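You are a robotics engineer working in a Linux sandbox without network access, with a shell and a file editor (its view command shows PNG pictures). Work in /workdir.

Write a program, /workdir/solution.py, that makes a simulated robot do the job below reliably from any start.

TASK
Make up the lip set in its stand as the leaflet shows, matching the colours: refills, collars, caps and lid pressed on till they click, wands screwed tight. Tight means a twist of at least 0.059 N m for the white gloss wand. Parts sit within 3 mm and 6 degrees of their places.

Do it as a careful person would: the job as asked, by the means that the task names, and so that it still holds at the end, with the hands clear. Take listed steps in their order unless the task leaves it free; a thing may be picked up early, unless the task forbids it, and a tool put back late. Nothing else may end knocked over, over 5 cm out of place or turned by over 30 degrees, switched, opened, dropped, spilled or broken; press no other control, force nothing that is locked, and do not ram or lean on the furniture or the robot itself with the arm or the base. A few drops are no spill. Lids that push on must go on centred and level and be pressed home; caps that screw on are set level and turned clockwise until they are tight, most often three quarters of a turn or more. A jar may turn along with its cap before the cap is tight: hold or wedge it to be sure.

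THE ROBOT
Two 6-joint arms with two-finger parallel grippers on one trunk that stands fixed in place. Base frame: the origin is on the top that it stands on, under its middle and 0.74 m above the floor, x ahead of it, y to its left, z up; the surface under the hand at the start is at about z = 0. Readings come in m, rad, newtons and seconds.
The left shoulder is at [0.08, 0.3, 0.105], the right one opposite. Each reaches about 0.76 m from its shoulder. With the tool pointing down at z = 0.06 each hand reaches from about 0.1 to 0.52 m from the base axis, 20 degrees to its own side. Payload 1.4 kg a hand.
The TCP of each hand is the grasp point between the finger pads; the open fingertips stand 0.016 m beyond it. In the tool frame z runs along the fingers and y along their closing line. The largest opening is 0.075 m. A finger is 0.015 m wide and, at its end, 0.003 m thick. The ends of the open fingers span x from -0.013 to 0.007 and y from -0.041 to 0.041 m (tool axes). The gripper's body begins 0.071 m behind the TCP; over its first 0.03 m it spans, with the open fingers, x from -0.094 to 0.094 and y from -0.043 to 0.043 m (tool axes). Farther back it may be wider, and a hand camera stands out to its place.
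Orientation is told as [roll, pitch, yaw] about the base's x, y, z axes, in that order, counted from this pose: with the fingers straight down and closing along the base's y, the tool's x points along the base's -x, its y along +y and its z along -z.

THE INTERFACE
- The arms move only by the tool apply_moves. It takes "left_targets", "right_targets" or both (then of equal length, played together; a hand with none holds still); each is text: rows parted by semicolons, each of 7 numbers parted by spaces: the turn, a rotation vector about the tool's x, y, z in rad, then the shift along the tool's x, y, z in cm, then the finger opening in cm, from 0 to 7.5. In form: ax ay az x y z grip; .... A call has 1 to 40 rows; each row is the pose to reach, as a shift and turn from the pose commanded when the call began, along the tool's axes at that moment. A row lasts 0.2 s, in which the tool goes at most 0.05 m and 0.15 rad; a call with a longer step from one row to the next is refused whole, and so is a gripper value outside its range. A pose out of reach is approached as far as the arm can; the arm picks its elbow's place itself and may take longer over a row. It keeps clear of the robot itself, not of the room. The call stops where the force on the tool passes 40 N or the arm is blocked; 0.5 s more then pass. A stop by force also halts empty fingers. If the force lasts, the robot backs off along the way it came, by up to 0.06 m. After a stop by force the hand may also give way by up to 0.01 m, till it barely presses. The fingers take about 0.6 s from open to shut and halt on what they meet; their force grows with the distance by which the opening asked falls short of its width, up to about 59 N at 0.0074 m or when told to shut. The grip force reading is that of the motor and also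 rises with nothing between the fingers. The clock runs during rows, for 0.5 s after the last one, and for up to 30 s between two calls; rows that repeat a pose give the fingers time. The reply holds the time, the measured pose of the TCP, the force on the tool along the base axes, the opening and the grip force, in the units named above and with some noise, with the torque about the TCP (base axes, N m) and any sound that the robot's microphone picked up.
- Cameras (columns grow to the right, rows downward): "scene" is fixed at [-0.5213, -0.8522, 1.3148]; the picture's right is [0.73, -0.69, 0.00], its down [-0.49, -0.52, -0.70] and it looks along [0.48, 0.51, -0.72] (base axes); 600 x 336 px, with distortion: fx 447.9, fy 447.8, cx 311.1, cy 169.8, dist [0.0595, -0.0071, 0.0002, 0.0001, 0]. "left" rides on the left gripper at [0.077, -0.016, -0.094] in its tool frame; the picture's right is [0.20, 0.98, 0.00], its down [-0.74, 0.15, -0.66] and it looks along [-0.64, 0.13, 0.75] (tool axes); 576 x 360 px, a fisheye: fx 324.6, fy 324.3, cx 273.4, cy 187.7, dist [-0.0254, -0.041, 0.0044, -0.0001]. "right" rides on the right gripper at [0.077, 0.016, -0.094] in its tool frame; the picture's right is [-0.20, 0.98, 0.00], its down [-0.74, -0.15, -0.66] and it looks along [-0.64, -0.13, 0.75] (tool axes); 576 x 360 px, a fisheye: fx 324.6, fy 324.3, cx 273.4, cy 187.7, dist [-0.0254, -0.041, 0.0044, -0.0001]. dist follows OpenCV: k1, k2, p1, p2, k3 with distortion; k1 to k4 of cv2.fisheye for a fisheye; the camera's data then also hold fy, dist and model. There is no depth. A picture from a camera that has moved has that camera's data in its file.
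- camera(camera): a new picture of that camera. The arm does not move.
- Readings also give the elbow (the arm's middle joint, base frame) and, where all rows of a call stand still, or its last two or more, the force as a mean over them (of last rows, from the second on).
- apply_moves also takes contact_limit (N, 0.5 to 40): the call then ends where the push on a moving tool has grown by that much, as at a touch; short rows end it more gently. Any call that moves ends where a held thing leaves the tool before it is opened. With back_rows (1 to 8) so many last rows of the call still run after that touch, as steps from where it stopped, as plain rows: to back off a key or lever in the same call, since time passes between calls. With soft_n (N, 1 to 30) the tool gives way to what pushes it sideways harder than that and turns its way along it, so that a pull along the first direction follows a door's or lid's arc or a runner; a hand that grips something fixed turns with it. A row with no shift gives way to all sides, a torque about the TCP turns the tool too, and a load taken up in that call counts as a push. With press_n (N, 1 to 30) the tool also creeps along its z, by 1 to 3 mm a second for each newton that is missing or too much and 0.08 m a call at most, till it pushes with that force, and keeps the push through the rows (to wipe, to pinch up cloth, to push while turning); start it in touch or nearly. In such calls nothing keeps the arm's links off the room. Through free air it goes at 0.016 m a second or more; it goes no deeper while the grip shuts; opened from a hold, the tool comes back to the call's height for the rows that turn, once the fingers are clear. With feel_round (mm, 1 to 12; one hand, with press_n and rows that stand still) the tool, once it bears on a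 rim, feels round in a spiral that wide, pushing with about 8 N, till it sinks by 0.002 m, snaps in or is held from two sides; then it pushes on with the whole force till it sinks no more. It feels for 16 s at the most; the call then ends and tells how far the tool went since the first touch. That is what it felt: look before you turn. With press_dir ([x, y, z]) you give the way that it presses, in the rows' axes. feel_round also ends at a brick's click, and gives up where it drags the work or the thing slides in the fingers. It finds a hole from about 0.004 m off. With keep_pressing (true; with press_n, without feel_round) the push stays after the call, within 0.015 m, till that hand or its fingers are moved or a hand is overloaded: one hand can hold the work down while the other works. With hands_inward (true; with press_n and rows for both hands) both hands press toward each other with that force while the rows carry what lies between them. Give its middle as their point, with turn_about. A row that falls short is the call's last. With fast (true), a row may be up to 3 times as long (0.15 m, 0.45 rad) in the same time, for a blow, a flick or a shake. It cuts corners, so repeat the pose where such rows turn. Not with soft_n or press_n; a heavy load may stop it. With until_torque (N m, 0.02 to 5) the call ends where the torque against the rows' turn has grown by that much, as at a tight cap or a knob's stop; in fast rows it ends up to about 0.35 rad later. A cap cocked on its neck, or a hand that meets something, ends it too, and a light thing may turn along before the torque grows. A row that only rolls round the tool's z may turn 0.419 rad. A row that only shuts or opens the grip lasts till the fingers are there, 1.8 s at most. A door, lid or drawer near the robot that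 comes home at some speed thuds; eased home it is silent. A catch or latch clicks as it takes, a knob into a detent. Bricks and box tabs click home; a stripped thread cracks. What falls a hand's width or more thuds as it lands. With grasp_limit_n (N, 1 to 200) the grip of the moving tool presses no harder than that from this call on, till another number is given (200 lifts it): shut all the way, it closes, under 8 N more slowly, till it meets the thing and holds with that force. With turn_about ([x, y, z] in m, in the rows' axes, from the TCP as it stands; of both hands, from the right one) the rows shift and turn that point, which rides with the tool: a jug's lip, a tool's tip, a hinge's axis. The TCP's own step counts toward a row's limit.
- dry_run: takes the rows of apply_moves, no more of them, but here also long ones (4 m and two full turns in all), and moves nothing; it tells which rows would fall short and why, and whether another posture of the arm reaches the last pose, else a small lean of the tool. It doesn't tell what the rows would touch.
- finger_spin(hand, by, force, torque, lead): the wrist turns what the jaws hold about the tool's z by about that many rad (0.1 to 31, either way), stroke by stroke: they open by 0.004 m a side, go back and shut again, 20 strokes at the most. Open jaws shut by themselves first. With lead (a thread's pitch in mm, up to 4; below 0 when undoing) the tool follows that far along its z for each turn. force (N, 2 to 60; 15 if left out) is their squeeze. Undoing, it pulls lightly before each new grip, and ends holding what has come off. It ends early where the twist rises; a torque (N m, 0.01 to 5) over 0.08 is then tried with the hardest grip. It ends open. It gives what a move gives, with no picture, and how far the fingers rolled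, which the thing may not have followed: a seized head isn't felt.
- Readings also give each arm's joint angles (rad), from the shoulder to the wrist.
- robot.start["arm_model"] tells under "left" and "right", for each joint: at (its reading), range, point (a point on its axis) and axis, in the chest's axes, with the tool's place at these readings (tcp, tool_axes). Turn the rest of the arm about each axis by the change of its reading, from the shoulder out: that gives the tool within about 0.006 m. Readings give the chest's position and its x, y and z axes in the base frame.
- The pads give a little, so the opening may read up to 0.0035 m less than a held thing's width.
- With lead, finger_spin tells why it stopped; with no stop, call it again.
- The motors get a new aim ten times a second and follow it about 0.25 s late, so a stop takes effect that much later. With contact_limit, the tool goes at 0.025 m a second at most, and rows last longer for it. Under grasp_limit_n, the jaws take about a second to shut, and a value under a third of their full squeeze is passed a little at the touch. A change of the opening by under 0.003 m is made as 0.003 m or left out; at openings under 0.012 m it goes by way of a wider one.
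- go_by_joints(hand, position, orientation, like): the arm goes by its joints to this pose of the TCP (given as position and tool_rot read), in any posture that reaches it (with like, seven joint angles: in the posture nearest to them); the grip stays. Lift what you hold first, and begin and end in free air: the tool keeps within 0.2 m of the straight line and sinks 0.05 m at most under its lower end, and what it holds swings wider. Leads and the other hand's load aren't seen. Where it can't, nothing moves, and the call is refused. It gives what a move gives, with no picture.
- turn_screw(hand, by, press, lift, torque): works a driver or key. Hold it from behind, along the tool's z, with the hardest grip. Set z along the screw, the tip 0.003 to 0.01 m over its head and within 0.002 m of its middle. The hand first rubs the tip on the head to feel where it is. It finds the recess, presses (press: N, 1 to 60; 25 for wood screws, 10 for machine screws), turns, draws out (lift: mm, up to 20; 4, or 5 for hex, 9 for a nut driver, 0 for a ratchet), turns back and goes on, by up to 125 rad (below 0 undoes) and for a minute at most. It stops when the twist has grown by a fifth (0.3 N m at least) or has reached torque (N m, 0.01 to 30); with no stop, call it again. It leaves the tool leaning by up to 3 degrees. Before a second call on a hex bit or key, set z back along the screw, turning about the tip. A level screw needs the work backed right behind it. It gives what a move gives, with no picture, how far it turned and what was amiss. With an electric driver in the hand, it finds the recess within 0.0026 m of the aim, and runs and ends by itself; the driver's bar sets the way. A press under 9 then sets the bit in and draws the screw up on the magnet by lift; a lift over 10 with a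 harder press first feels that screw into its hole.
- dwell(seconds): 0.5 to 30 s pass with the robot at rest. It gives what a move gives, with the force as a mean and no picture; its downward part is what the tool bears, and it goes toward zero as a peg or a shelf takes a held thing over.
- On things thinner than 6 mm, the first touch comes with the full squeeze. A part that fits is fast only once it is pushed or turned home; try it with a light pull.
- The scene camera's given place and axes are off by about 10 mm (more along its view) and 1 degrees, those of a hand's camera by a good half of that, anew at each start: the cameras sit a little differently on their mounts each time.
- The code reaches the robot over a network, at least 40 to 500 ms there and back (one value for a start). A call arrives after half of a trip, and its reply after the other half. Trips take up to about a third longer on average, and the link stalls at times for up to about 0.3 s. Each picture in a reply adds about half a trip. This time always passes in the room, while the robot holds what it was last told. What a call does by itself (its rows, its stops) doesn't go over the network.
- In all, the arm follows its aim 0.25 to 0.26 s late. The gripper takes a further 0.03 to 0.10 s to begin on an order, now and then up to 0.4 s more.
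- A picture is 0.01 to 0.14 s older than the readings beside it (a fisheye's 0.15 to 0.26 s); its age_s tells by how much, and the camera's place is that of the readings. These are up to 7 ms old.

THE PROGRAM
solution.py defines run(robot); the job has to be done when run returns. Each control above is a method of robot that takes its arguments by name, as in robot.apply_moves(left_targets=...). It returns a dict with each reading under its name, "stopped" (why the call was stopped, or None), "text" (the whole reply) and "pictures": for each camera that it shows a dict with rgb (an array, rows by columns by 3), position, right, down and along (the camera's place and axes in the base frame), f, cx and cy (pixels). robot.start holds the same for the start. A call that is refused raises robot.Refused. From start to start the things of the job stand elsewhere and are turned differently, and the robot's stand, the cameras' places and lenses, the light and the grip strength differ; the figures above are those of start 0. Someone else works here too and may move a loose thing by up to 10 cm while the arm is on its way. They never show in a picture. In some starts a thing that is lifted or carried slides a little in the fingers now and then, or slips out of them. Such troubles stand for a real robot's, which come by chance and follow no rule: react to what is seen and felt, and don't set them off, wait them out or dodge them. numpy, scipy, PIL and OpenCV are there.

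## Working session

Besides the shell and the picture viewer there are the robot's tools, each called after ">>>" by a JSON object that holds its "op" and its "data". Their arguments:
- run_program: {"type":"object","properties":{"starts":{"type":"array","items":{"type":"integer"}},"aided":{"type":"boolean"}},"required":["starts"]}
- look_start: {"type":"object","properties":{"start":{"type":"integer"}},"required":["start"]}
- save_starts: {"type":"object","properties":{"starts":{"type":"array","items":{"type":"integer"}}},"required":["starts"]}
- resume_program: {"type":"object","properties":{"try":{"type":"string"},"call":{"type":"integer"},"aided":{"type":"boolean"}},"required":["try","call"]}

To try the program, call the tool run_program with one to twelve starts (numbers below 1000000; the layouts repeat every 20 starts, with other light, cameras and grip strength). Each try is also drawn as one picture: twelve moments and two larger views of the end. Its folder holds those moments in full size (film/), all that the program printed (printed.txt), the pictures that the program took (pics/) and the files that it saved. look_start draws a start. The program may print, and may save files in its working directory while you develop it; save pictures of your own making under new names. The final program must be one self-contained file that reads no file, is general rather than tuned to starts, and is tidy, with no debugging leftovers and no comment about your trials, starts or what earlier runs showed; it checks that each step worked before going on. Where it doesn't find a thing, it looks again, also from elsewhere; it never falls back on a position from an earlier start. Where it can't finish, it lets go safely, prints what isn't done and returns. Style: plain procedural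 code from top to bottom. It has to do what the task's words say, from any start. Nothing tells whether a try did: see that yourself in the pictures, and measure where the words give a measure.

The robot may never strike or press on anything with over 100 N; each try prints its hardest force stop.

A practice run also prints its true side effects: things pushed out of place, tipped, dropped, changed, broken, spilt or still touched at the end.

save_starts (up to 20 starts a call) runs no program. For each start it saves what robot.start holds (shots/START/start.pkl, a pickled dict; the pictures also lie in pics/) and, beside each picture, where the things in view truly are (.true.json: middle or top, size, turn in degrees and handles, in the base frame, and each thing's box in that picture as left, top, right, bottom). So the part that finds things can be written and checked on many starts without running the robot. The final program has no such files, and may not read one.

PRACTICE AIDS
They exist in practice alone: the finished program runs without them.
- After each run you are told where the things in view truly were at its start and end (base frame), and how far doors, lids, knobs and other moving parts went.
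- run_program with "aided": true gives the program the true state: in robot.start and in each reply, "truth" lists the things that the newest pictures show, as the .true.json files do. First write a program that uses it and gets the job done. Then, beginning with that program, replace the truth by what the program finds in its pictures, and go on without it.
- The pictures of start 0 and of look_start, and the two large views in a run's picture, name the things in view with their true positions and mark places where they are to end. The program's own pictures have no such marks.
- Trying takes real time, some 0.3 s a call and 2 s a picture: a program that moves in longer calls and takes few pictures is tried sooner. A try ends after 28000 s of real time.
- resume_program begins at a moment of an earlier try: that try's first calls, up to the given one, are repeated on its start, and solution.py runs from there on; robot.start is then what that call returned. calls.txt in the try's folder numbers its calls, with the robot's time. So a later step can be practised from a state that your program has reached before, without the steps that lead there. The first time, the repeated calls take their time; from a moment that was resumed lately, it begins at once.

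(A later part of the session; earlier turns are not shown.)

```bash
cd /workdir; cat src/d_plan.py src/e_find.py
```

```text
# ---------------------------------------------------------------- planning a grip

TILTS = np.arange(4, 41, 4) * DEG
TOO_COSTLY = 40


def things_of(kind):
    return [thing for thing in world.things if thing.kind == kind]


def grip_of(kind, tilt):
    """The tool's pose in the frame of a part that it grips at this tilt."""
    height = GRIPS[kind][0] * MM + .007 * np.sin(tilt) + .005 * np.cos(tilt)
    return hand_pose((0, 0, height), 0, tilt) @ pose(-PAD)


def open_width(kind):
    return (GRIPS[kind][1] + 15) * MM


def square_to(frame, yaw, kind):
    """An upright frame at the same place, turned to the yaw or, for a square part, as near to it as its faces allow."""
    return upright(frame[:3, 3], yaw + wrapped(yaw_of(frame) - yaw, np.pi / 2) * (kind in SQUARE))


def mouth_on(holder, thing):
    """The mouth that takes the thing, in the holder's frame."""
    x, y, _ = POCKETS[thing.colour] if holder.kind == 'stand' else (0, 0, 0)
    return pose((x * MM, y * MM, FITS[thing.kind].mouth))


def low_side(arm, mouth, kind):
    """The side of a part that goes in first: toward the shoulder, for a square one the nearest corner."""
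    angle = bearing(arm, mouth[:3, 3])
    if kind in SQUARE:
        angle += wrapped(yaw_of(mouth) + np.pi / 4 - angle, np.pi / 2)
    return -np.array([np.cos(angle), np.sin(angle), 0])


def leaning(frame, low, angle):
    """A frame tipped about its origin so that its side toward low sinks."""
    return pose(frame[:3, 3], Rotation.from_rotvec(np.cross((0, 0, angle), low)).as_matrix() @ frame[:3, :3])


def surroundings(arm, thing, holder, around):
    """What a hand that works on a thing has to keep clear of: its own solids, the things near, and points on them."""
    camera = block((63, 103), np.array([-20, 20]) - 16 * arm.side, (-121, -81))
    hand = gripper_solids(open_width(thing.kind)) + gripper_solids(GRIPS[thing.kind][1] * MM)[:-1] + [camera]
    near = [t for t in world.things if t is not thing and t.kind != 'stand']
    near = [t for t in near if norm(place_of(t)[:2, 3] - around[:2]) < .2]
    if holder and holder.kind != 'stand':
        near = [t for t in near if not rides_on(t, holder)]
    points = [mapped(place_of(t), EDGES[t.kind][::2, :3]) for t in near] + [world.leaflet]
    return hand, near, np.vstack(points)


def pose_cost(arm, tools, target, hand, near, points):
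    """How awkward it is to work on a target point through these poses of the tool, of which the first is the lowest."""
    rooms = [joint_room(joints_for(arm, tool)) for tool in tools]
    camera = tools[1] @ arm.mount
    if min(rooms) < .04 or (tools[0] @ arm.mount)[2, 3] < .058 or body_room(arm, tools[0]) < .008:
        return np.inf
    own = np.vstack([mapped(inv(tool), points) for tool in tools[:2]])
    own = own[(own[:, 2] < .03) & (abs(own[:, 1]) < .07)]
    clear = min((own @ planes[:, :3].T + planes[:, 3]).max(1).min(initial=1) for planes in hand)
    spots = mapped(inv(camera), target + np.array(corners(0, 0, .006, .006, 0)))
    hidden = 1 - in_sight(spots, None, screens_of(near, camera)).mean()
    askew = wrapped(yaw_of(tools[0]) - bearing(arm, target))
    return (max(0, .009 - clear) / .003) ** 2 + 4 * hidden + .7 * askew ** 2 + 8 * max(0, .15 - min(rooms))


def best_yaws(arm, thing, frame, holder, tilts):
    """For each tilt the cost and the hand's best yaw to take a thing from a frame, or to fit it to a holder there."""
    kind, scene = thing.kind, surroundings(arm, thing, holder, frame[:3, 3])
    yaws = bearing(arm, frame[:3, 3]) + np.linspace(-1, 1, 11) * 100 * DEG
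    places = {round(yaw_of(place), 3): place for place in (square_to(frame, yaw, kind) for yaw in yaws)}.values()
    fit, target, out = FITS[kind], frame[:3, 3] + thing.sunk_to * (holder is None) * UP, []
    for tilt in tilts:
        options = []
        for place in places:
            if holder is None:
                stations = [place, place, raised(place, lift_of(thing))]
            else:
                landing = leaning(place, low_side(arm, place, kind), fit.lean)
                stations = [raised(place, -fit.depth), landing, raised(place, fit.over)]
            tools = [station @ grip_of(kind, tilt) for station in stations]
            options.append((pose_cost(arm, tools, target, *scene), yaw_of(place)))
        out.append(min(options))
    return np.array(out)


def lift_of(thing):
    """How far a thing has to rise to be free."""
    return thing.sunk_to + .008


def tilt_cost(tilt):
    return (tilt / (20 * DEG)) ** 3 + .3 * (tilt < 6 * DEG)


def best_move(arm, picks, puts):
    costs = picks[:, 0] + puts[:, 0] + tilt_cost(TILTS)
    best = costs.argmin()
    return Bag(arm=arm, cost=costs[best], tilt=TILTS[best], pick_yaw=picks[best, 1], put_yaw=puts[best, 1], spot=None)


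def free_spots():
    """Places where a part can be set down: where parts stood on the trays, and on the table between the trays."""
    parts = [t for t in world.things if t.kind != 'stand']
    spots = [np.r_[t.home[:2, 3], TRAY] for t in parts if t.kind not in ('wand', 'refill')]
    spots += [np.array([x, y, 0]) for x in np.arange(.18, .4, .04) for y in np.arange(-.16, .17, .04)
              if min(norm(t.home[:2, 3] - (x, y)) for t in parts) > .11]
    stand = inv(place_of(world.stand))
    return [spot for spot in spots if (abs(mapped(stand, spot)[:2]) > (.15, .095)).any()
            and all(norm(place_of(t)[:2, 3] - spot[:2]) > .05 for t in parts)]


def plan(thing, holder):
    """The best way to bring a thing to its holder; if that is awkward, the first leg by way of the other arm."""
    mouth = place_of(holder) @ mouth_on(holder, thing)
    picks = [best_yaws(arm, thing, place_of(thing), None, TILTS) for arm in world.arms]
    puts = [best_yaws(arm, thing, mouth, holder, TILTS) for arm in world.arms]
    best = min((best_move(*each) for each in zip(world.arms, picks, puts)), key=lambda move: move.cost)
    if best.cost > 5 and thing.kind != 'wand':
        first, second = (np.argmin([min(each[:, 0] + tilt_cost(TILTS)) for each in ends]) for ends in (picks, puts))
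        arms = world.arms[first], world.arms[second]
        for spot in sorted(free_spots(), key=lambda spot: sum(norm(spot - arm.shoulder) ** 4 for arm in arms))[:4]:
            there = [best_yaws(arm, thing, upright(spot, 0), None, TILTS) for arm in arms]
            move = best_move(arms[0], picks[first], there[0])
            move.cost += best_move(arms[1], there[1], puts[second]).cost + 2
            if move.cost < best.cost:
                best, best.spot = move, spot
    if best.cost > TOO_COSTLY:
        raise Setback(f'there is no room to handle the {label(thing)}')
    return best


def holder_for(kind, colour):
    return next(t for t in things_of(FITS[kind].holder) if t.kind == 'stand' or t.colour == colour)


def parts_on(parent, kind, colour):
    return [t for t in things_of(kind) if t.parent is parent and (kind not in COLOURS or t.colour == colour)]


def fitted(kind, colour):
    """The part of a kind that sits at the pocket of a colour, if there is one."""
    return next(iter(parts_on(holder_for(kind, colour), kind, colour)), None)


def part_for(kind, colour):
    """A loose part for a pocket. Like parts are taken from left to right, but one that twice did not click waits."""
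    return min(parts_on(None, kind, colour), key=lambda t: (t.failures // 2, -t.home[1, 3]))


# ---------------------------------------------------------------- finding things

# Colours as logarithms: red over green, blue over green, and green over the picture's mean.
TONES = {'gold': (.22, -.52, -.1), 'white': (.05, -.05, .25), 'tray': (-.04, .06, -.55), 'green': (-.21, -.2, .06),
         'pink': (.59, .23, -.5), 'purple': (.54, .6, -1.15), 'red': (1.15, .16, -1.3), 'orange': (.64, -.48, -.57),
         'brown': (.4, -.11, -.94), 'teal': (-.86, 0, -.3), 'stone': (.05, -.04, .7), 'wood': (.13, -.25, .2)}
# The share of a thing's edges that has to show for it to count as found.
ENOUGH = {'stand': .7, 'pot': .55, 'cap': .72, 'lid': .68, 'case': .63, 'tube': .6, 'wand': .72, 'refill': .58,
          'collar': .72}
# How far from the camera things are sought, and how far from its last place a lost one is sought first.
RANGE, ROAM = .38, .2
# Parts that wait in a holder: the height of their foot over the tray, and how much of them it hides.
RACKED = {'wand': (.006, .043), 'refill': (0, .008)}
# Viewpoints, as lookout takes them. The first one shows the stand.
VIEWS = np.array([(.3, 55, 0), (.25, 40, -35), (.2, -5, 35), (.25, 25, 0), (.25, 25, -35),
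                  (.16, 10, 35), (.25, -20, 70), (.25, 10, -35), (.25, 40, 0), (.3, 10, -70)])


def tones_of(pic):
    red, green, blue = np.log(pic.rgb + 8).transpose(2, 0, 1)
    return np.dstack([red - green, blue - green, green - np.log(pic.rgb[..., 1].mean() + 8)])


def likeness(tones, colour):
    spread = (.2 + .24 * abs(TONES[colour][0]), .15 if colour == 'white' else .21,
              1.3 if colour in ('gold', 'tray') else .7)
    return (1 / (1 + (((tones - TONES[colour]) / spread) ** 2).sum(-1) ** 2)).astype(np.float32)


def facing(feet, camera):
    """Axes at each point, x toward the camera and z up."""
    toward = (camera[:3, 3] - feet) * (1, 1, 0)
    toward /= norm(toward, axis=1, keepdims=True)
    return np.stack([toward, np.cross(UP, toward), np.broadcast_to(UP, toward.shape)], 1)


def body_tone(pic, thing):
    """The tone of a coloured part, or None if too little of it shows."""
    camera, foot = camera_of(pic.arm), place_of(thing)[:3, 3]
    points = mapped(inv(camera), foot + colour_points(thing)['own'][0] @ facing(foot[None], camera)[0])
    pixels, others = project(pic, points), [each for each in screens(pic.arm) if each[0] is not thing]
    pixels = pixels[in_picture(pic, pixels) & in_sight(points, None, others)]
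    return np.median(sample(tones_of(pic), pixels), 0) if len(pixels) > 5 else None


def rays_of(pic, pixels):
    flat = (pixels - pic.centre) / pic.focal
    off, angles = np.maximum(norm(flat, axis=-1, keepdims=True), 1e-9), np.linspace(0, 1.3, 131)
    angle = np.interp(off, angles * (1 + angles ** 2 * np.polyval(pic.dist[::-1], angles ** 2)), angles)
    return np.concatenate([flat / off * np.sin(angle), np.cos(angle)], -1)


def unexplained(pic):
    """A map of the pixels that show neither the fingers nor a known thing."""
    pixels = np.stack(np.meshgrid(np.arange(1, pic.size[0], 3), np.arange(1, pic.size[1], 3)), -1)
    free = in_sight(rays_of(pic, pixels).reshape(-1, 3), None, screens(pic.arm)).reshape(pixels.shape[:2])
    free = cv2.erode((free & in_picture(pic, pixels, 1)).astype(np.float32), np.ones((2, 2)))
    return cv2.resize(free, tuple(pic.size), interpolation=cv2.INTER_NEAREST)


def table_grid(step):
    return np.stack(np.meshgrid(np.arange(.06, .58, step), np.arange(-.62, .56, step), indexing='ij'), -1)


def stand_guesses(pic, free):
    """The places where the picture, seen from above, best matches the stand's top with its pockets."""
    step, grid = .004, table_grid(.004)
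    pixels = project(pic, mapped(inv(camera_of(pic.arm)), np.dstack([grid, np.full(grid.shape[:2], top_of('stand'))])))
    bright = sample((2 * likeness(tones_of(pic), 'stone') - 1) * free, pixels) * in_picture(pic, pixels)
    around = np.stack(np.meshgrid(*[np.arange(-36, 37) * step / MM] * 2, indexing='ij'), -1)
    guesses = []
    for yaw in np.arange(0, 360, 6) * DEG:
        own = around @ about(2, yaw)[:2, :2]
        beyond = (abs(own) - PIECES['stand'][0][1:3]).max(2)
        template = np.where(beyond < 0, 1., -1. * (beyond < 24))
        for x, y, width in POCKETS.values():
            template[abs(own - (x, y)).max(2) < width / 2] = -2.
        match = cv2.filter2D(bright.astype(np.float32), -1, (template / abs(template).sum()).astype(np.float32))
        guesses.append((match.max(), upright((*grid.reshape(-1, 2)[match.argmax()], 0), yaw)))
    best = max(guesses, key=lambda guess: guess[0])[1]
    return [best @ upright((shift, 0, 0), turn) for shift in (0, -PITCH, PITCH) for turn in (0, np.pi)]


def colour_points(thing):
    """By colour, points on the side of a part that faces along x, and points just beside it."""
    out = {}
    for form, a, b, foot, top, colour in PIECES[thing.kind]:
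        if colour != 'grey' and top * MM > RACKED.get(thing.kind, (0, 0))[1] + .002:
            on, beside = out.setdefault(colour, ([], []))
            for share in (.2, .5, .8):
                radius, z = a + (b - a) * share * (form == 'round'), foot + (top - foot) * share
                on += [(radius * np.cos(turn), radius * np.sin(turn), z) for turn in (-.7, 0, .7)]
                beside += [(0, side * (radius * (1.4 if form == 'box' else 1) + 3.5), z) for side in (-1, 1)]
            if foot == 0:
                beside += [(1.4 * a + 4, y * a, 0) for y in (-.5, .5)]
    radius = PIECES[thing.kind][-1][2]
    if thing.kind in ('collar', 'cap', 'lid', 'wand'):
        on += [(radius * .85 * np.cos(turn), radius * .85 * np.sin(turn), top) for turn in np.arange(8) * np.pi / 4]
    beside += [(-radius - 4, y * radius, top + 1) for y in (-.5, .5)]
    return {colour: [np.array(points) * MM for points in both] for colour, both in out.items()}


def colour_match(pic, thing, feet, maps, free):
    """How well the colours on and beside a part that stood at each of these points match the picture."""
    camera, shares = camera_of(pic.arm), []
    axes = facing(feet, camera)
    for colour, both in colour_points(thing).items():
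        on, beside = (project(pic, mapped(inv(camera), feet[:, None] + points @ axes)) for points in both)
        shown = np.maximum(sample(free, on).sum(1), .8 * on.shape[1])
        shares.append(sample(maps[colour], on).sum(1) / shown - .8 * sample(maps[colour], beside).mean(1))
    radius = 1.4 * PIECES[thing.kind][-(thing.kind == 'wand')][1] * MM + .008
    around = [(radius * np.cos(turn), radius * np.sin(turn), thing.sunk_to * .8) for turn in np.linspace(-1.2, 1.2, 5)]
    ground = maps['tray'] if thing.kind == 'wand' else np.maximum(maps['tray'], maps['wood'])
    on_ground = sample(ground, project(pic, mapped(inv(camera), feet[:, None] + around @ axes))).mean(1)
    return np.mean(shares[:1] + shares, 0) * on_ground


def part_guesses(pic, thing, maps, free, roam):
    """The points on the table, within roam of where the part was, at which the colours match it best."""
    grid, camera = table_grid(.003), camera_of(pic.arm)
    feet = np.dstack([grid, np.full(grid.shape[:2], TRAY + RACKED.get(thing.kind, (0, 0))[0])])
    colour, (on, _) = next(iter(colour_points(thing).items()))
    middles = project(pic, mapped(inv(camera), feet + on[:, 2].mean() * UP))
    likely = (sample(cv2.dilate(maps[colour], np.ones((7, 7))), middles) > .55) & in_picture(pic, middles, 10)
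    likely &= (norm(grid - camera[:2, 3], axis=2) < RANGE) & (grid[..., 0] < world.back)
    if thing.home is not None:
        likely &= norm(grid - thing.local[:2, 3], axis=2) < roam
    score = np.zeros(likely.shape, np.float32)
    if likely.any():
        score[likely] = colour_match(pic, thing, feet[likely], maps, free)
    peaks = (score > .25) & (score == cv2.dilate(score, np.ones((11, 11))))
    return feet[peaks][np.argsort(-score[peaks])[:8]]


def sighted(pic, thing):
    """Counts a sighting of a thing on the table and notes its tone."""
    thing.sightings += 1
    tone = body_tone(pic, thing) if thing.kind in COLOURS else None
    if tone is not None:
        thing.tones.append(tone)


def sort_colours(kind):
    """Shares out the colours among the loose parts of a kind as their tones match best."""
    parts = [t for t in world.things + world.lost if t.kind == kind and t.parent is None]

    def misfit(colours):
        return sum(norm((np.median(t.tones, 0) - TONES[colour]) / (.3, .12, .6)) ** 2
                   for t, colour in zip(parts, colours) if t.tones)

    for thing, colour in zip(parts, min(permutations([t.colour for t in parts]), key=misfit)):
        thing.colour = colour


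def mistaken(pic, thing):
    """Whether a square part would fit the picture clearly better at another yaw, or the stand one pocket along."""
    others, twin, scores = [each for each in screens(pic.arm) if each[0] is not thing], Bag(**vars(thing)), []
    shifts = [pose((shift, 0, 0)) for shift in (0, -PITCH, PITCH)]
    turns = [upright((0, 0, 0), turn * DEG) for turn in (0, 15, 22, 30, 37, 45, 53, 60, 68, 75)]
    for change in shifts if thing.kind == 'stand' else turns:
        twin.local = local_of(thing) @ change @ inv(twist(world.x[thing.slots]))
        edges = seen_edges(pic, twin, screens_of([twin], camera_of(pic.arm)) + others)
        scores.append(edge_score(pic.sharp, *drawn(pic, twin, edges)[:2]) if len(edges) > 30 else 0)
    return max(scores) > 1.12 * scores[0] > 0


def admit(pic, thing, places, doubt):
    """Fits a lost thing to the picture's edges near the best of some places, and keeps it there if they bear it out."""
    before, trials = (world.x.copy(), world.cov.copy(), thing.local), []
    riders = [t for t in world.lost if rides_on(t, thing)]
    world.things += riders
    nearby = np.zeros((len(world.x), 5))
    nearby[thing.slots][:5] = np.diag(doubt)
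    for place in places:
        attach(thing, None, place, [0, 0, .3, .05, .05, .0005 if thing.home is None or thing.kind == 'stand' else .004])
        group = visible_group(pic, [thing])
        if group:
            search(pic, group, nearby, 3)
            trials.append((edge_score(pic.sharp, *drawn(pic, *group[0])[:2]), place, world.x.copy()))
    thing.support = 0
    if trials:
        _, thing.local, world.x = max(trials, key=lambda trial: trial[0])
        prior, root = world.x.copy(), square_root(world.cov)
        prior[thing.slots] = 0
        for reach_px in (3, 2, 2, 1.5):
            group = visible_group(pic, [thing])
            if group:
                world.cov = refine(pic, group, prior, root, reach_px)
        whole = seen_edges(pic, thing, screens_of([thing], camera_of(pic.arm)))
        thing.support *= min(1, sum(len(edges) for _, edges in group) / (.7 * len(whole) + 1))
    if thing.support < ENOUGH[thing.kind]:
        world.x, world.cov, thing.local = before
        del world.things[-len(riders):]
        return False
    world.lost = [t for t in world.lost if not among(t, riders)]
    sighted(pic, thing)
    return True


def lose(thing):
    """Notes that a thing on the table is not where it was, nor what it carries."""
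    thing.local, thing.sightings, thing.tones = local_of(thing), 0, []
    world.x[thing.slots] = 0
    world.lost += [t for t in world.things if rides_on(t, thing)]
    world.things = [t for t in world.things if not rides_on(t, thing)]


def discover(pic, roam=ROAM):
    """Looks through a picture for the things whose places are not known, the plainest kinds first."""
    free, tones, maps = unexplained(pic), tones_of(pic), {}
    for kind in ENOUGH:
        wanted = [t for t in world.lost if t.kind == kind and t.parent is None]
        if wanted and kind == 'stand':
            if admit(pic, wanted[0], stand_guesses(pic, free), [.03, .03, .04, .004, .004]):
                free = unexplained(pic)
            continue
        for thing in wanted:
            maps = maps or {colour: likeness(tones, colour) for colour in TONES}
            maps['own'] = np.max([maps[colour] for colour in COLOURS.get(kind, ['gold'])], 0)
            thing.sunk_to = RACKED.get(kind, (0, 0))[1]
            yaws = np.arange(5 if kind in SQUARE else 1) * np.pi / 10
            doubt = [.02, .02, .1 * (kind in SQUARE), .002, .002]
            for foot in part_guesses(pic, thing, {colour: each * free for colour, each in maps.items()}, free, roam):
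                if admit(pic, thing, [upright(foot, yaw) for yaw in yaws], doubt):
                    free = unexplained(pic)
                    break


def astray(pic, thing):
    """Whether a picture shows that a thing on the table does not stand as thought."""
    return among(thing, pic.missing) or (thing.kind in SQUARE + ('stand',) and mistaken(pic, thing))


def take_stock(pic, roam):
    """Counts the things that a picture bears out, gives up those that it doesn't, and looks for the lost ones."""
    for thing in pic.shown + pic.missing:
        if thing.parent is None and norm((place_of(thing) - camera_of(pic.arm))[:2, 3]) < RANGE:
            if astray(pic, thing) or (thing.sightings < 2 and thing.support < .4):
                lose(thing)
            elif thing.support > .75 * ENOUGH[thing.kind]:
                sighted(pic, thing)
    discover(pic, roam)
    for kind in COLOURS:
        sort_colours(kind)
    # The leaflet stands just behind the row of caps and wands; what seems to be beyond that is printed on it.
    row = [place_of(t)[0, 3] for t in things_of('cap') + things_of('wand') if t.home is None]
    if len(row) > 2:
        world.back = np.median(row) + .065
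    for thing in [t for t in world.things if t.home is None and place_of(t)[0, 3] > world.back]:
        lose(thing)


def unsure():
    return [thing for thing in world.things + world.lost if thing.sightings < 2]


def look_around():
    """Looks from one viewpoint after another, first near where things were, till every thing has been seen twice."""
    for shift, roam in ((0, ROAM), (world.dice.uniform((0, -15, -20), (.015, 15, 20)), np.inf)):
        views = [(arm, lookout(arm, *view))
                 for half in np.split(VIEWS + shift, 2) for arm in world.arms for view in half]
        places = [place_of(t)[:2, 3] for t in unsure() if t.sightings or t.home is not None]
        if places:
            views.sort(key=lambda each: norm(mapped(each[1], (-.07, 0, .1))[:2] - places, axis=1).min())
        for arm, tool in views:
            if not unsure():
                return
            park(other_arm(arm))
            travel(arm, tool)
            take_stock(look(arm), roam)
            note('view', arm.name, tool[:3, 3], 'known', len(world.things), 'unsure', [label(t) for t in unsure()][:4])  # dev
    if unsure():
        raise Setback('not found: ' + ', '.join(map(label, unsure())))


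def list_things():
    for kind in PIECES:
        for colour in COLOURS.get(kind, [PIECES[kind][0][5]] * (1 if kind in ('stand', 'lid') else 3)):
            world.lost.append(Bag(kind=kind, colour=colour, slots=new_slots(np.zeros(6)), parent=None, local=np.eye(4),
                                  home=None, sunk_to=0., support=0., sightings=0, alarms=0, failures=0,
                                  tones=[], twists=[]))
    world.stand = world.lost[0]


def note_homes():
    """Notes where the things stood at first, and points on the leaflet that leans back behind them."""
    for thing in world.things:
        thing.home = place_of(thing)
    middle = np.mean([t.home[1, 3] for t in things_of('cap') + things_of('wand')])
    world.leaflet = np.array([(world.back + .01 + .55 * z, middle + y, z)
                              for z in np.arange(0, .2, .02) for y in np.arange(-.24, .25, .02)])


def watch(arm, spot):
    """Looks, and gives up the step if a thing near a spot is not where it was."""
    pic = look(arm)
    near = [t for t in pic.shown + pic.missing if t.parent is None and norm(place_of(t)[:2, 3] - spot[:2]) < .16]
    moved = [t for t in near if (t.kind == 'stand' or t.alarms < 3) and astray(pic, t)]
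    for thing in moved:
        thing.alarms += 1
        lose(thing)
    if moved:
        discover(pic)
        raise Setback(f'the {label(moved[0])} is not where it was')
    return pic


def approach(arm, goal):
    """Travels to the pose that a function gives, with a look at that place before going down."""
    tool = goal()
    back = (cruise(arm) - tool[2, 3]) / -tool[2, 2]
    if back > .02:
        travel(arm, reachable_pose(arm, mapped(tool, (0, 0, -back)), yaw_of(tool), tilt_of(tool)))
        watch(arm, tool[:3, 3])
    travel(arm, goal())
```

```bash
cd /workdir; cat src/c_see.py; cat src/dev.py; cat e18.py
```

```text
# ---------------------------------------------------------------- shapes as the camera sees them

def dots(a, b, spacing):
    """Points along a straight edge, with its direction."""
    a, b = np.array(a, float), np.array(b, float)
    count = max(2, round(norm(b - a) / spacing))
    share = .5 + .92 * ((np.arange(count)[:, None] + .5) / count - .5)
    return np.hstack([(a + (b - a) * share) * MM, np.tile((b - a) / norm(b - a), (count, 1))])


def corners(x, y, half_x, half_y, z):
    return [(x + i * half_x, y + j * half_y, z) for i, j in ((-1, -1), (1, -1), (1, 1), (-1, 1))]


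def outline(points, spacing):
    return np.vstack([dots(a, b, spacing) for a, b in zip(points, points[1:] + points[:1])])


def ring(radius, z):
    angle = np.linspace(0, 2 * np.pi, int(12 + 1.5 * radius), endpoint=False)
    cos, sin = np.cos(angle), np.sin(angle)
    return np.c_[radius * cos * MM, radius * sin * MM, np.full_like(cos, z * MM), -sin, cos, 0 * cos]


def fixed_edges(kind):
    edges, pieces = [], PIECES[kind]
    for i, (form, a, b, foot, top, _) in enumerate(pieces):
        if form == 'box':
            spacing = 6 if kind == 'stand' else 3.5
            low, high = corners(0, 0, a, b, foot), corners(0, 0, a, b, top)
            edges.append(outline(high, spacing))
            if kind != 'stand':
                edges += [outline(low, spacing)] + [dots(p, q, 4) for p, q in zip(low, high)]
        else:
            if i == 0 or pieces[i - 1][2] != a:
                edges.append(ring(a, foot))
            has_rim = pieces[i + 1][1] < b if i + 1 < len(pieces) else kind != 'refill'
            if has_rim:
                edges.append(ring(b, top))
    if kind in BORES:
        edges.append(ring(BORES[kind], pieces[-1][4]))
    if kind == 'stand':
        edges += [outline(corners(x, y, 9, 3, 30), 4) for x, y in MARKS]
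    return np.vstack(edges)


def solids(kind):
    out = []
    for form, a, b, foot, top, _ in PIECES[kind]:
        if form == 'box':
            out.append(hull(np.array(corners(0, 0, a, b, foot) + corners(0, 0, a, b, top)) * MM))
        else:
            angle = np.arange(20) * np.pi / 10
            out.append(hull([np.array([r * np.cos(t), r * np.sin(t), z]) * MM
                             for t in angle for r, z in ((a, foot), (b, top))]))
    return out


EDGES = {kind: fixed_edges(kind) for kind in PIECES}
SOLIDS = {kind: solids(kind) for kind in PIECES}
RIMS = {colour: outline(corners(x, y, width / 2, width / 2, 30), 3.5) for colour, (x, y, width) in POCKETS.items()}

# A finger's outline (mm): x, distance from its pad's plane, z. First the one on the camera's side.
FINGERS = np.array([[[3.6, .1, 16.2], [5.4, 2.3, 14.7], [5.3, 7.2, -12.6], [5.2, 24.6, -54.3],
                     [5.4, 24.5, -60.7], [-10.4, -.1, 14], [-54.1, 1, -46.6]],
                    [[4, .3, 15.8], [5.6, 2.4, 14.8], [5.7, 7.1, -12.4], [5.8, 22.5, -49.5],
                     [4.4, 23.9, -60.7], [-8.3, .3, 15.3], [-54.5, .6, -46.2]]])
FINGER_SOLIDS = [
    [[4, 0, 16.2], [5.5, 2.4, 15], [-9.4, 0, 15], [-9.4, 1.5, 14], [5.5, 0, -12.6], [5.5, 7.2, -12.6],
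     [-29.5, 0, -12.6]],
    [[5.5, 0, -12.6], [5.5, 7.2, -12.6], [-29.5, 0, -12.6], [5.5, 24.6, -54], [5.5, 0, -75], [5.5, 24.6, -75],
     [-54.5, 0, -46.5], [-75, 0, -75], [-75, 20, -75]],
    [[-58, 0, -43], [-96, 0, -54], [-96, 24, -54], [-96, 0, -75], [-96, 24, -75], [-58, 0, -75]]]


def on_finger(points, sign, gap):
    return np.array(points, float) * [1, sign, 1] + [0, sign * gap / MM / 2, 0]


def finger_edges(arm):
    edges = []
    for finger, sign in zip(FINGERS, (-arm.side, arm.side)):
        p = on_finger(finger, sign, arm.gap)
        for a, b, spacing in ((1, 2, 3), (2, 3, 3), (3, 4, 3), (5, 6, 5), (0, 5, 4)):
            edges.append(dots(p[a], p[b], spacing))
    return np.vstack(edges)


def block(xs, ys, zs):
    return hull(np.array(list(product(xs, ys, zs))) * MM)


def gripper_solids(gap):
    fingers = [hull(on_finger(piece, sign, gap) * MM) for piece in FINGER_SOLIDS for sign in (-1, 1)]
    return fingers + [block((-96, 7), (-45, 45), (-64, -200))]


def edges_of(kind, eye):
    """Edge points and directions in a thing's own frame, with the outlines of round pieces as seen from eye."""
    edges, toward, away = [EDGES[kind]], np.arctan2(eye[1], eye[0]), np.hypot(eye[0], eye[1]) / MM
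    for form, a, b, foot, top, _ in PIECES[kind]:
        if form == 'round':
            aside = np.arccos(np.clip((a + (b - a) / (top - foot) * (eye[2] / MM - foot)) / max(away, 1e-6), -1, 1))
            for t in (toward + aside, toward - aside):
                cos, sin = np.cos(t), np.sin(t)
                edges.append(dots((a * cos, a * sin, foot), (b * cos, b * sin, top), 2.5))
    if kind == 'stand':
        filled = [t.colour for t in world.things if t.parent is not None and t.parent.kind == 'stand']
        edges += [rim for colour, rim in RIMS.items() if colour not in filled]
    return np.vstack(edges)


# ---------------------------------------------------------------- pictures

def take_picture(arm, shot=None):
    shot = shot or world.robot.camera(camera=arm.name)['pictures'][arm.name]
    rgb = cv2.GaussianBlur(shot['rgb'].astype(np.float32), (0, 0), .6)
    smooth = cv2.GaussianBlur(np.sqrt(rgb + 10), (0, 0), .8)
    du, dv = (cv2.Sobel(smooth, cv2.CV_32F, *order, ksize=3) for order in ((1, 0), (0, 1)))
    uu, uv, vv = (cv2.transform(a * b, np.ones((1, 3))) for a, b in ((du, du), (du, dv), (dv, dv)))
    scale = max(.5, 3 * float(np.sqrt(np.median((uu + vv)[::4, ::4]))))
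    across = [np.sqrt(np.maximum(uu * np.float32(np.cos(t) ** 2) + uv * np.float32(np.sin(2 * t))
                                 + vv * np.float32(np.sin(t) ** 2), 0)) for t in np.arange(8) * np.pi / 8]
    sharp = [np.maximum(across[k] - across[k - 4], 0) for k in range(8)]
    sharp = [m / (m + 2 * scale) for m in sharp]
    wide = [cv2.GaussianBlur(m, (0, 0), 2) for m in sharp]
    grain = float(np.median(norm(rgb[::3, 2::3] - rgb[::3, :-2:3], axis=2)))
    return Bag(arm=arm, rgb=rgb, sharp=np.array(sharp), wide=np.array(wide), grain=max(grain, 1.5),
               focal=np.array([shot['f'], shot['fy']]), centre=np.array([shot['cx'], shot['cy']]),
               dist=np.array(shot['dist']), size=np.array(rgb.shape[1::-1]))


def project(pic, points):
    off = np.maximum(np.hypot(points[..., 0], points[..., 1]), 1e-12)
    angle = np.minimum(np.arctan2(off, points[..., 2]), 1.3)
    bent = angle * (1 + angle ** 2 * np.polyval(pic.dist[::-1], angle ** 2))
    return points[..., :2] * (bent / off)[..., None] * pic.focal + pic.centre


def in_picture(pic, pixels, border=5):
    return (((pixels > border) & (pixels < pic.size - 1 - border)).all(-1)
            & (norm(pixels - pic.centre, axis=-1) < .94 * pic.focal[0]))


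def sample(image, pixels):
    flat = pixels.astype(np.float32).reshape(len(pixels), -1, 2)
    out = cv2.remap(image, flat, None, cv2.INTER_LINEAR, borderMode=cv2.BORDER_REPLICATE)
    return out.reshape(pixels.shape[:-1] + image.shape[2:])


def screens(arm):
    """All that may hide something from the arm's camera: owner, frame (from the camera's), solids, bounding ball."""
    return [(None, mount_of(arm), gripper_solids(arm.gap), None)] + screens_of(world.things, camera_of(arm))


def screens_of(things, camera):
    out = []
    for thing in things:
        frame, top = inv(place_of(thing)) @ camera, top_of(thing.kind)
        radius = np.hypot(top / 2, 1.42 * max(piece[1] for piece in PIECES[thing.kind]) * MM) + 2 * MM
        out.append((thing, frame, SOLIDS[thing.kind], (mapped(inv(frame), (0, 0, top / 2)), radius)))
    return out


def in_sight(points, owner, blockers):
    """Which of a thing's points (camera frame) nothing hides."""
    clear = np.ones(len(points), bool)
    rays = points / norm(points, axis=1, keepdims=True)
    for thing, frame, pieces, ball in blockers:
        near = clear if ball is None else clear & (ball[0] @ ball[0] - (rays @ ball[0]) ** 2 < ball[1] ** 2)
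        if near.any():
            margin = -.25 * MM if thing is owner else .8 * MM
            own = mapped(frame, points[near])
            clear[near] = ~np.any([hides(planes, frame[:3, 3], own, margin) for planes in pieces], axis=0)
    return clear


def seen_edges(pic, thing, blockers):
    """The edges of a thing that should show in the picture, in its own frame."""
    if thing.kind == 'arm':
        return finger_edges(thing)
    frame = inv(camera_of(pic.arm)) @ place_of(thing)
    edges = edges_of(thing.kind, inv(frame)[:3, 3])
    edges = edges[edges[:, 2] >= thing.sunk_to - 1e-6]
    edges = edges[in_picture(pic, project(pic, mapped(frame, edges[:, :3])))]
    return edges[in_sight(mapped(frame, edges[:, :3]), thing, blockers)]


def drawn(pic, thing, edges):
    """Pixels and normals of edge points, and how the pixels move with the thing's twist before the camera."""
    frame = inv(camera_of(pic.arm)) @ place_of(thing)
    points = mapped(frame, edges[:, :3])
    pixels = project(pic, points)
    shift = np.stack([project(pic, points + step) - pixels for step in np.eye(3) * 1e-6], 2) / 1e-6
    along = np.einsum('nij,nj->ni', shift, edges[:, 3:] @ frame[:3, :3].T)
    normals = along[:, ::-1] * [1, -1] / np.maximum(norm(along, axis=1, keepdims=True), 1e-9)
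    return pixels, normals, np.concatenate([np.cross(points[:, None], shift), shift], 2)


def find_edges(pic, pixels, normals, reach_px):
    """How far along its normal each point's edge lies, and a weight for its contrast."""
    steps = np.arange(-reach_px - 1.5, reach_px + 1.6, .5)
    centres = pixels[:, None] + normals[:, None] * steps[:, None]
    aside = normals[:, None, ::-1] * [1, -1]
    profile = sum(sample(pic.rgb, centres + k * aside) for k in (-1.5, 0, 1.5)) / 3
    slope = norm(profile[:, 3:] - profile[:, :-3], axis=2)
    steps = (steps[3:] + steps[:-3]) / 2
    peak = (slope[:, 1:-1] >= slope[:, :-2]) & (slope[:, 1:-1] > slope[:, 2:])
    merit = peak * np.sqrt(slope[:, 1:-1]) * np.exp(-(steps[1:-1] / reach_px) ** 2)
    best, rows = merit.argmax(1) + 1, np.arange(len(pixels))
    before, top, after = (slope[rows, best + k] for k in (-1, 0, 1))
    offset = steps[best] + .25 * (before - after) / np.minimum(before - 2 * top + after, -1e-6)
    weight = np.clip((top - 1.2 * pic.grain) / (3 * pic.grain), 0, 1) * (merit.max(1) > 0) * in_picture(pic, pixels, 2)
    return np.where(weight > 0, offset, 0), weight


# ---------------------------------------------------------------- fitting the state to a picture

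def edge_score(maps, pixels, normals):
    """Mean edge strength under sets of edge points (the last axis but one)."""
    facing = np.round(np.arctan2(normals[..., 1], normals[..., 0]) * 8 / np.pi).astype(int) % 8
    u = np.clip(pixels[..., 0] + .5, 0, maps.shape[2] - 1).astype(np.int32)
    v = np.clip(pixels[..., 1] + .5, 0, maps.shape[1] - 1).astype(np.int32)
    return maps[facing, v, u].mean(-1)


def search(pic, group, root, rounds):
    """Tries out the ways in which the picture of a group is most in doubt, and moves the state to the best.

    root is a square root of the state's covariance; what is left of it is returned.
    """
    for _ in range(rounds):
        moves = motion_in_view(pic.arm, [thing for thing, _ in group])
        parts = [drawn(pic, thing, edges) for thing, edges in group]
        thin = slice(None, None, sum(len(edges) for _, edges in group) // 160 + 1)
        pixels, normals = (np.vstack([part[k] for part in parts])[thin] for k in (0, 1))
        flow = np.concatenate([part[2] @ (move @ root) for part, move in zip(parts, moves)])[thin]
        _, sizes, ways = np.linalg.svd(np.einsum('ni,nis->ns', normals, flow), full_matrices=False)
        sizes, ways = np.maximum(sizes[:3] / np.sqrt(len(pixels)), 1e-9), ways[:3]
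        if sizes[0] < .6:
            break
        step = max(.9, np.prod(6.4 * np.maximum(sizes, .3)) ** (1 / 3) / 24)
        ticks = [np.arange(-int(3.2 * size / step), int(3.2 * size / step) + 1) * step / size for size in sizes]
        tries = np.stack(np.meshgrid(*ticks), -1).reshape(-1, 3).astype(np.float32)
        shifts = (tries @ (flow @ ways.T).reshape(-1, 3).T.astype(np.float32)).reshape(len(tries), -1, 2)
        score = edge_score(pic.wide if sizes[0] > 2 else pic.sharp, pixels.astype(np.float32) + shifts, normals)
        best = tries[(score * (1 - .012 * (tries ** 2).sum(1))).argmax()]
        world.x = world.x + root @ (best @ ways)
        root = root - (root @ ways.T) * (1 - np.minimum(1, max(step, .25 * sizes[0]) * .55 / sizes)) @ ways
    return root


def square_root(cov):
    values, vectors = np.linalg.eigh(cov)
    kept = values > 1e-14
    return vectors[:, kept] * np.sqrt(values[kept])


def refine(pic, group, prior, root, reach_px):
    """One pass of the filter's update from the edges near the drawn ones. Returns the covariance after it."""
    moves = motion_in_view(pic.arm, [thing for thing, _ in group])
    found = []
    for (thing, edges), move in zip(group, moves):
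        pixels, normals, flow = drawn(pic, thing, edges)
        outward = pixels - pixels.mean(0)
        bias = np.c_[.15 * normals, .35 * (normals * outward).sum(1) / norm(outward, axis=1).mean()]
        slopes = np.einsum('ni,nis->ns', normals, flow)
        found.append((thing, slopes, move, bias, *find_edges(pic, pixels, normals, reach_px)))
    start = world.x
    for _ in range(3):
        grip, pull = np.eye(root.shape[1]), 0
        for thing, slopes, move, bias, offset, weight in found:
            left = offset - slopes @ (move @ (world.x - start))
            thing.support = np.mean((abs(left) < .9) * np.minimum(1, 2 * weight))
            trust = weight / (1 + (left / (.3 * reach_px)) ** 2) ** 2 / .4 ** 2
            # All edges of one thing share a small bias in place and size, which their number does not average out.
            both = np.c_[slopes, bias, offset + slopes @ (move @ (start - prior))]
            sums = both.T @ (both * trust[:, None])
            sums -= sums[:, 6:9] @ np.linalg.solve(sums[6:9, 6:9] + np.eye(3), sums[6:9])
            lever = move @ root
            grip = grip + lever.T @ sums[:6, :6] @ lever
            pull = pull + lever.T @ sums[:6, 9]
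        world.x = prior + root @ np.linalg.solve(grip, pull)
    return root @ np.linalg.solve(grip, root.T)


def seek_load(pic, load, root):
    """Searches for the held thing, but leaves it where it was unless that fits worse: edges behind it may mislead."""
    prior, trials = world.x, []
    rest = search(pic, [load], root, 2)
    for start in (prior, world.x):
        world.x = start
        for reach_px in (3, 2, 1.5):
            refine(pic, [load], prior, root, reach_px)
        trials.append((load[0].support, world.x))
    world.x = max(trials, key=lambda trial: trial[0])[1]
    return rest


def visible_group(pic, things):
    blockers = screens(pic.arm)
    group = [(thing, seen_edges(pic, thing, blockers)) for thing in things]
    return [(thing, edges) for thing, edges in group if len(edges) >= (60 if thing.kind == 'stand' else 14)]


def fit(pic, things):
    """Corrects the state by a picture, noting the things that showed and those that should have but did not.

    Returns the share of the standing things' edges that were found.
    """
    prior, root, pic.missing = world.x.copy(), square_root(world.cov), []
    group = visible_group(pic, things)
    standing = [each for each in group if not rides_on(each[0], pic.arm)]
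    rest = search(pic, standing, root, 3) if standing else root
    for each in sorted(group, key=lambda each: -len(each[1])):
        rest = seek_load(pic, each, rest) if each[0] is pic.arm.held else search(pic, [each], rest, 2)
    cov, group = world.cov, visible_group(pic, things)
    for reach_px in (3, 2, 2, 1.5):
        if not group:
            world.x, cov = prior, world.cov
            break
        cov = refine(pic, group, prior, root, reach_px)
        if reach_px == 2:
            pic.missing += [t for t, _ in group if t.kind != 'arm' and t.support < (.4 if t.kind == 'stand' else .25)]
            group = [each for each in group if not among(each[0], pic.missing)]
    world.cov, pic.shown = cov, [thing for thing, _ in group]
    if not standing:
        return 1.
    return np.average([t.support for t, _ in standing], weights=[len(edges) for _, edges in standing])


def among(thing, things):
    return any(thing is other for other in things)


def look(arm):
    """Takes a picture and fits the state to it, with more doubt about the arm or its load if they fit badly."""
    pic, trials = take_picture(arm), []
    for thing in world.things:
        if thing.parent is None:
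            loosen(thing, [0, 0, .002, .00015, .00015, 0])
    things = [t for t in world.things if not any(rides_on(t, other) for other in world.arms if other is not arm)]
    x, cov, slid = world.x, world.cov, False
    for doubt in (0, .012, .03):
        world.x, world.cov = x.copy(), cov.copy()
        unsettle(arm, doubt)
        if slid:
            loosen(arm.held, doubt * np.array([.3, 5, .3, .1, 0, .13]), pose(PAD))
        share = fit(pic, things)
        if arm.held:
            share, slid = min(share, arm.held.support + .1), slid or arm.held.support < .5
        trials.append((share - 8 * doubt, world.x, world.cov, pic.shown, pic.missing, [t.support for t in things]))
        if trials[-1][0] > .5:
            break
    _, world.x, world.cov, pic.shown, pic.missing, supports = max(trials, key=lambda trial: trial[0])
    pic.trials, pic.share = len(trials), max(trial[0] for trial in trials)  # dev
    for thing, support in zip(things, supports):
        thing.support = support
    return pic


def find_camera(arm):
    """Finds how the camera sits on the hand from the fingers' outlines; if they fit badly, at other openings too."""
    x, cov, trials = world.x, world.cov, []
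    pic = take_picture(arm, world.robot.start['pictures'][arm.name])
    for opening in (.055, .065, .075):
        for depth in (0, -.012, .012):
            world.x, world.cov = x.copy(), cov.copy()
            world.x[arm.slots][MOUNT][5] = depth
            fit(pic, [arm])
            trials.append((arm.support, world.x, world.cov))
        arm.support, world.x, world.cov = max(trials, key=lambda trial: trial[0])
        if arm.support > .8:
            return
        set_fingers(arm, opening)
        pic = take_picture(arm)


def wake(robot):
    """Sets up the state."""
    vars(world).update(robot=robot, x=np.zeros(0), cov=np.zeros((0, 0)), things=[], lost=[], back=np.inf,
                       clicked=False, dice=np.random.default_rng(0))
    world.arms = [new_arm('left', 1), new_arm('right', -1)]
    read(robot.start)
    for arm in world.arms:
        cut_adrift(arm)
        find_camera(arm)


# ---- development harness
import pickle, time, sys, traceback
np.set_printoptions(precision=2, suppress=True, linewidth=200)
CALLS = []
LOGF = []
def note(*a):
    s = ' '.join(('%.2f' % x) if isinstance(x, float) else str(x) for x in a)
    LOGF.append('[%d %.0fs] ' % (len(CALLS) + getattr(world, 'call0', 0), getattr(world, 'reply', {}).get('time_s', 0)) + s)
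    if getattr(world, 'echo', False): print(LOGF[-1])
class Recorder:
    def __init__(s, robot, keep=False): s.robot, s.start, s.Refused, s.keep = robot, robot.start, robot.Refused, keep
    def __getattr__(s, name):
        def call(**k):
            r = getattr(s.robot, name)(**k)
            q = dict(r)
            if not s.keep and q.get('pictures'): q['pictures'] = {n: {a: b for a, b in p.items() if a != 'rgb'} for n, p in q['pictures'].items()}
            CALLS.append((name, k, q)); return r
        return call
def dump():
    pickle.dump((world.robot.start, CALLS), open('calls.pkl', 'wb')); open('log.txt', 'w').write('\n'.join(LOGF) + '\n')
def overlay(pic,things=None,s=2,box=None):
    box=box or (0,0,576,360); x0,y0,x1,y1=box
    im=cv2.resize((255*(pic.rgb[y0:y1,x0:x1,::-1]/255.)**.75).astype(np.uint8),None,fx=s,fy=s,interpolation=cv2.INTER_CUBIC)
    for t,e in visible_group(pic,things or world.things):
        uv=drawn(pic,t,e)[0]; col=(255,255,0) if t.kind=='arm' or t.support>=.35 else (0,0,255)
        for u,v in uv: cv2.circle(im,(int((u-x0+.5)*s*8),int((v-y0+.5)*s*8)),7,col,-1,cv2.LINE_AA,3)
    return np.ascontiguousarray(im[::-1,::-1])
def show(pic):
    if not getattr(world, 'overlays', False): return
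    cv2.imwrite('o%04d.jpg' % (len(CALLS) + getattr(world, 'call0', 0)), overlay(pic, s=3), [cv2.IMWRITE_JPEG_QUALITY, 88])
def checkpoint():
    n = len(CALLS) + getattr(world, 'call0', 0)
    d = {k: v for k, v in world.__dict__.items() if k not in ('robot', 'reply')}
    pickle.dump(d, open('state%04d.pkl' % n, 'wb')); note('checkpoint', n)
def restore(robot, path, keep=False):
    world.__dict__.update(pickle.load(open(path, 'rb'))); world.robot = Recorder(robot, keep)
    world.call0 = int(path[-8:-4]); read(robot.start)
def seed_truth(robot):
    c = [t for p in [robot.start['truth']] for t in (p['things'] if isinstance(p, dict) else p) if 'stand' in t['name']][0]['centre']
    s = min(LAYOUTS, key=lambda s: norm(np.array(LAYOUTS[s][0][2][:2]) - c[:2]))
    for k, col, (x, y, z, yaw) in LAYOUTS[s]:
        t = new_thing(k, col, upright((x, y, z), yaw), [0, 0, .02, .001, .001, .0003]); t.sunk_to = {'wand': .043, 'refill': .008}.get(k, 0)
    return s
def find(kind, colour=None):
    return [t for t in world.things if t.kind == kind and colour in (None, t.colour)]
_look = look
def look(arm, pic=None):
    global take_picture
    if pic is None and getattr(world, 'keep_states', True):
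        n = len(CALLS) + getattr(world, 'call0', 0) + 1
        d = {k: v for k, v in world.__dict__.items() if k not in ('robot', 'reply')}; d['cov'] = d['cov'].astype(np.float32)
        pickle.dump(d, open('pre%04d.pkl' % n, 'wb'))
    t0 = time.process_time(); keep = take_picture; given = pic
    if given is not None: take_picture = lambda a: given
    try: pic = _look(arm)
    finally: take_picture = keep
    note('      look', arm.name, 'share', float(pic.share), '*' * (pic.trials - 1), 'missing', ['%s %.2f' % (label(t), t.support) for t in pic.missing], 'held', float(arm.held.support) if arm.held else '', 'cpu', time.process_time() - t0)
    return pic
def truths():
    for n, k, r in CALLS[::-1][:1]:
        t = r.get('truth')
        if t: return t['things'] if isinstance(t, dict) else t
    return []
def true_of(thing):
    c = place_of(thing) @ [0, 0, top_of(thing.kind) / 2, 1]
    T = [x for x in truths() if x['name'].split()[-1] == thing.kind and (thing.kind not in COLOURS or thing.colour in x['name'])]
    return min(T, key=lambda x: norm(x['centre'] - c[:3])) if T else None
def versus(thing, holder):
    a, b = true_of(thing), true_of(holder)
    if not a or not b: return ''
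    mid = lambda t: mapped(place_of(t), (0, 0, top_of(t.kind) / 2))
    stand = world.stand; s = true_of(stand)
    turn = wrapped(s['yaw'] * DEG - yaw_of(place_of(stand)), np.pi) if s else 0
    return 'ERR %s tilt %d' % ((about(2, turn) @ (mid(thing) - mid(holder)) - (np.array(a['centre']) - b['centre'])) * 1e3, a['tilt'])
def tr(near, r=.012):
    t = world.reply.get('truth'); t = t['things'] if isinstance(t, dict) else t
    c = place_of(near)[:2, 3]
    return ' '.join('%s(%d,%d,%d t%d y%d)' % (x['name'].split()[-1], *np.round(np.r_[x['centre'][:2], x['foot_top_z'][0]] * 1e3), x['tilt'], x['yaw']) for x in t or [] if norm(x['centre'][:2] - c) < r and 'stand' not in x['name'])
def new_thing(kind, colour, place, spread):
    thing = Bag(kind=kind, colour=colour, slots=new_slots(np.zeros(6)), done=False, sunk_to=0., support=1., home=place, sightings=2, failures=0, tones=[], alarms=0, twists=[])
    attach(thing, None, place, spread)
    world.things.append(thing)
    return thing


_run = run
def run(robot):
    try: _run(Recorder(robot))
    except Exception as e: print(repr(e)); note(traceback.format_exc())
    finally: dump()
```

```bash
cd /workdir; ls runs | tail -14; grep -n "wand" runs/039_start135/log.txt | head -40; 
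```

```text
037_start98
038_start95
039_start100
039_start102
039_start103
039_start104
039_start105
039_start106
039_start107
039_start108
039_start135
039_start90
039_start95
039_start98
16:[22 48s] view right [ 0.26 -0.32  0.17] known 20 unsure ['teal tube', 'white wand', 'white wand', 'white wand']
18:[24 51s] view right [ 0.29 -0.19  0.17] known 21 unsure ['white wand', 'white wand']
20:[26 54s] view right [ 0.29 -0.19  0.17] known 21 unsure ['white wand']
22:[29 62s] view left [0.22 0.27 0.17] known 21 unsure ['white wand']
24:[31 65s] view left [0.29 0.39 0.17] known 21 unsure ['white wand']
26:[33 70s] view left [0.31 0.26 0.17] known 21 unsure ['white wand']
28:[35 73s] view left [0.25 0.14 0.17] known 21 unsure ['white wand']
30:[37 80s] view left [0.36 0.25 0.17] known 20 unsure ['white wand', 'purple case']
239:[311 530s] ==== white wand orange tube right tilt 36.00 cost 6.57 spot None
270:[358 603s] ENTERED white wand 2
277:[363 607s] SETBACK the white wand is stuck on its way
296:[386 642s] ENTERED white wand 1
303:[391 647s] SETBACK the white wand is stuck on its way
315:[404 667s] ENTERED white wand 0
322:[409 672s] SETBACK the white wand is stuck on its way
334:[424 695s] ENTERED white wand 0
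344:[435 707s] left wand [ -2.97  -2.22 937.21  -0.03   0.01  -1.  ] 0.86 ERR [ 0.6   0.57 -1.07] tilt 0
369:[523 871s] ==== white wand brown tube right tilt 32.00 cost 4.10 spot None
386:[551 920s] ENTERED white wand 0
403:[566 935s] SETBACK the white wand is stuck on its way
422:[594 980s] ENTERED white wand 1
440:[610 996s] SETBACK the white wand is stuck on its way
452:[621 1014s] ENTERED white wand 0
469:[639 1034s] left wand [  -2.47   -5.2  -821.56    0.      0.01   -0.69] 0.66 ERR [ -9.49 -50.41   4.24] tilt 0
494:[738 1211s] ==== white wand teal tube right tilt 24.00 cost 1.73 spot None
511:[760 1247s] ENTERED white wand 0
524:[774 1262s] left wand [  1.93  -3.72 685.76  -0.02  -0.03  -1.62] 0.69 ERR [ -20.43 -101.6     3.32] tilt 0
```

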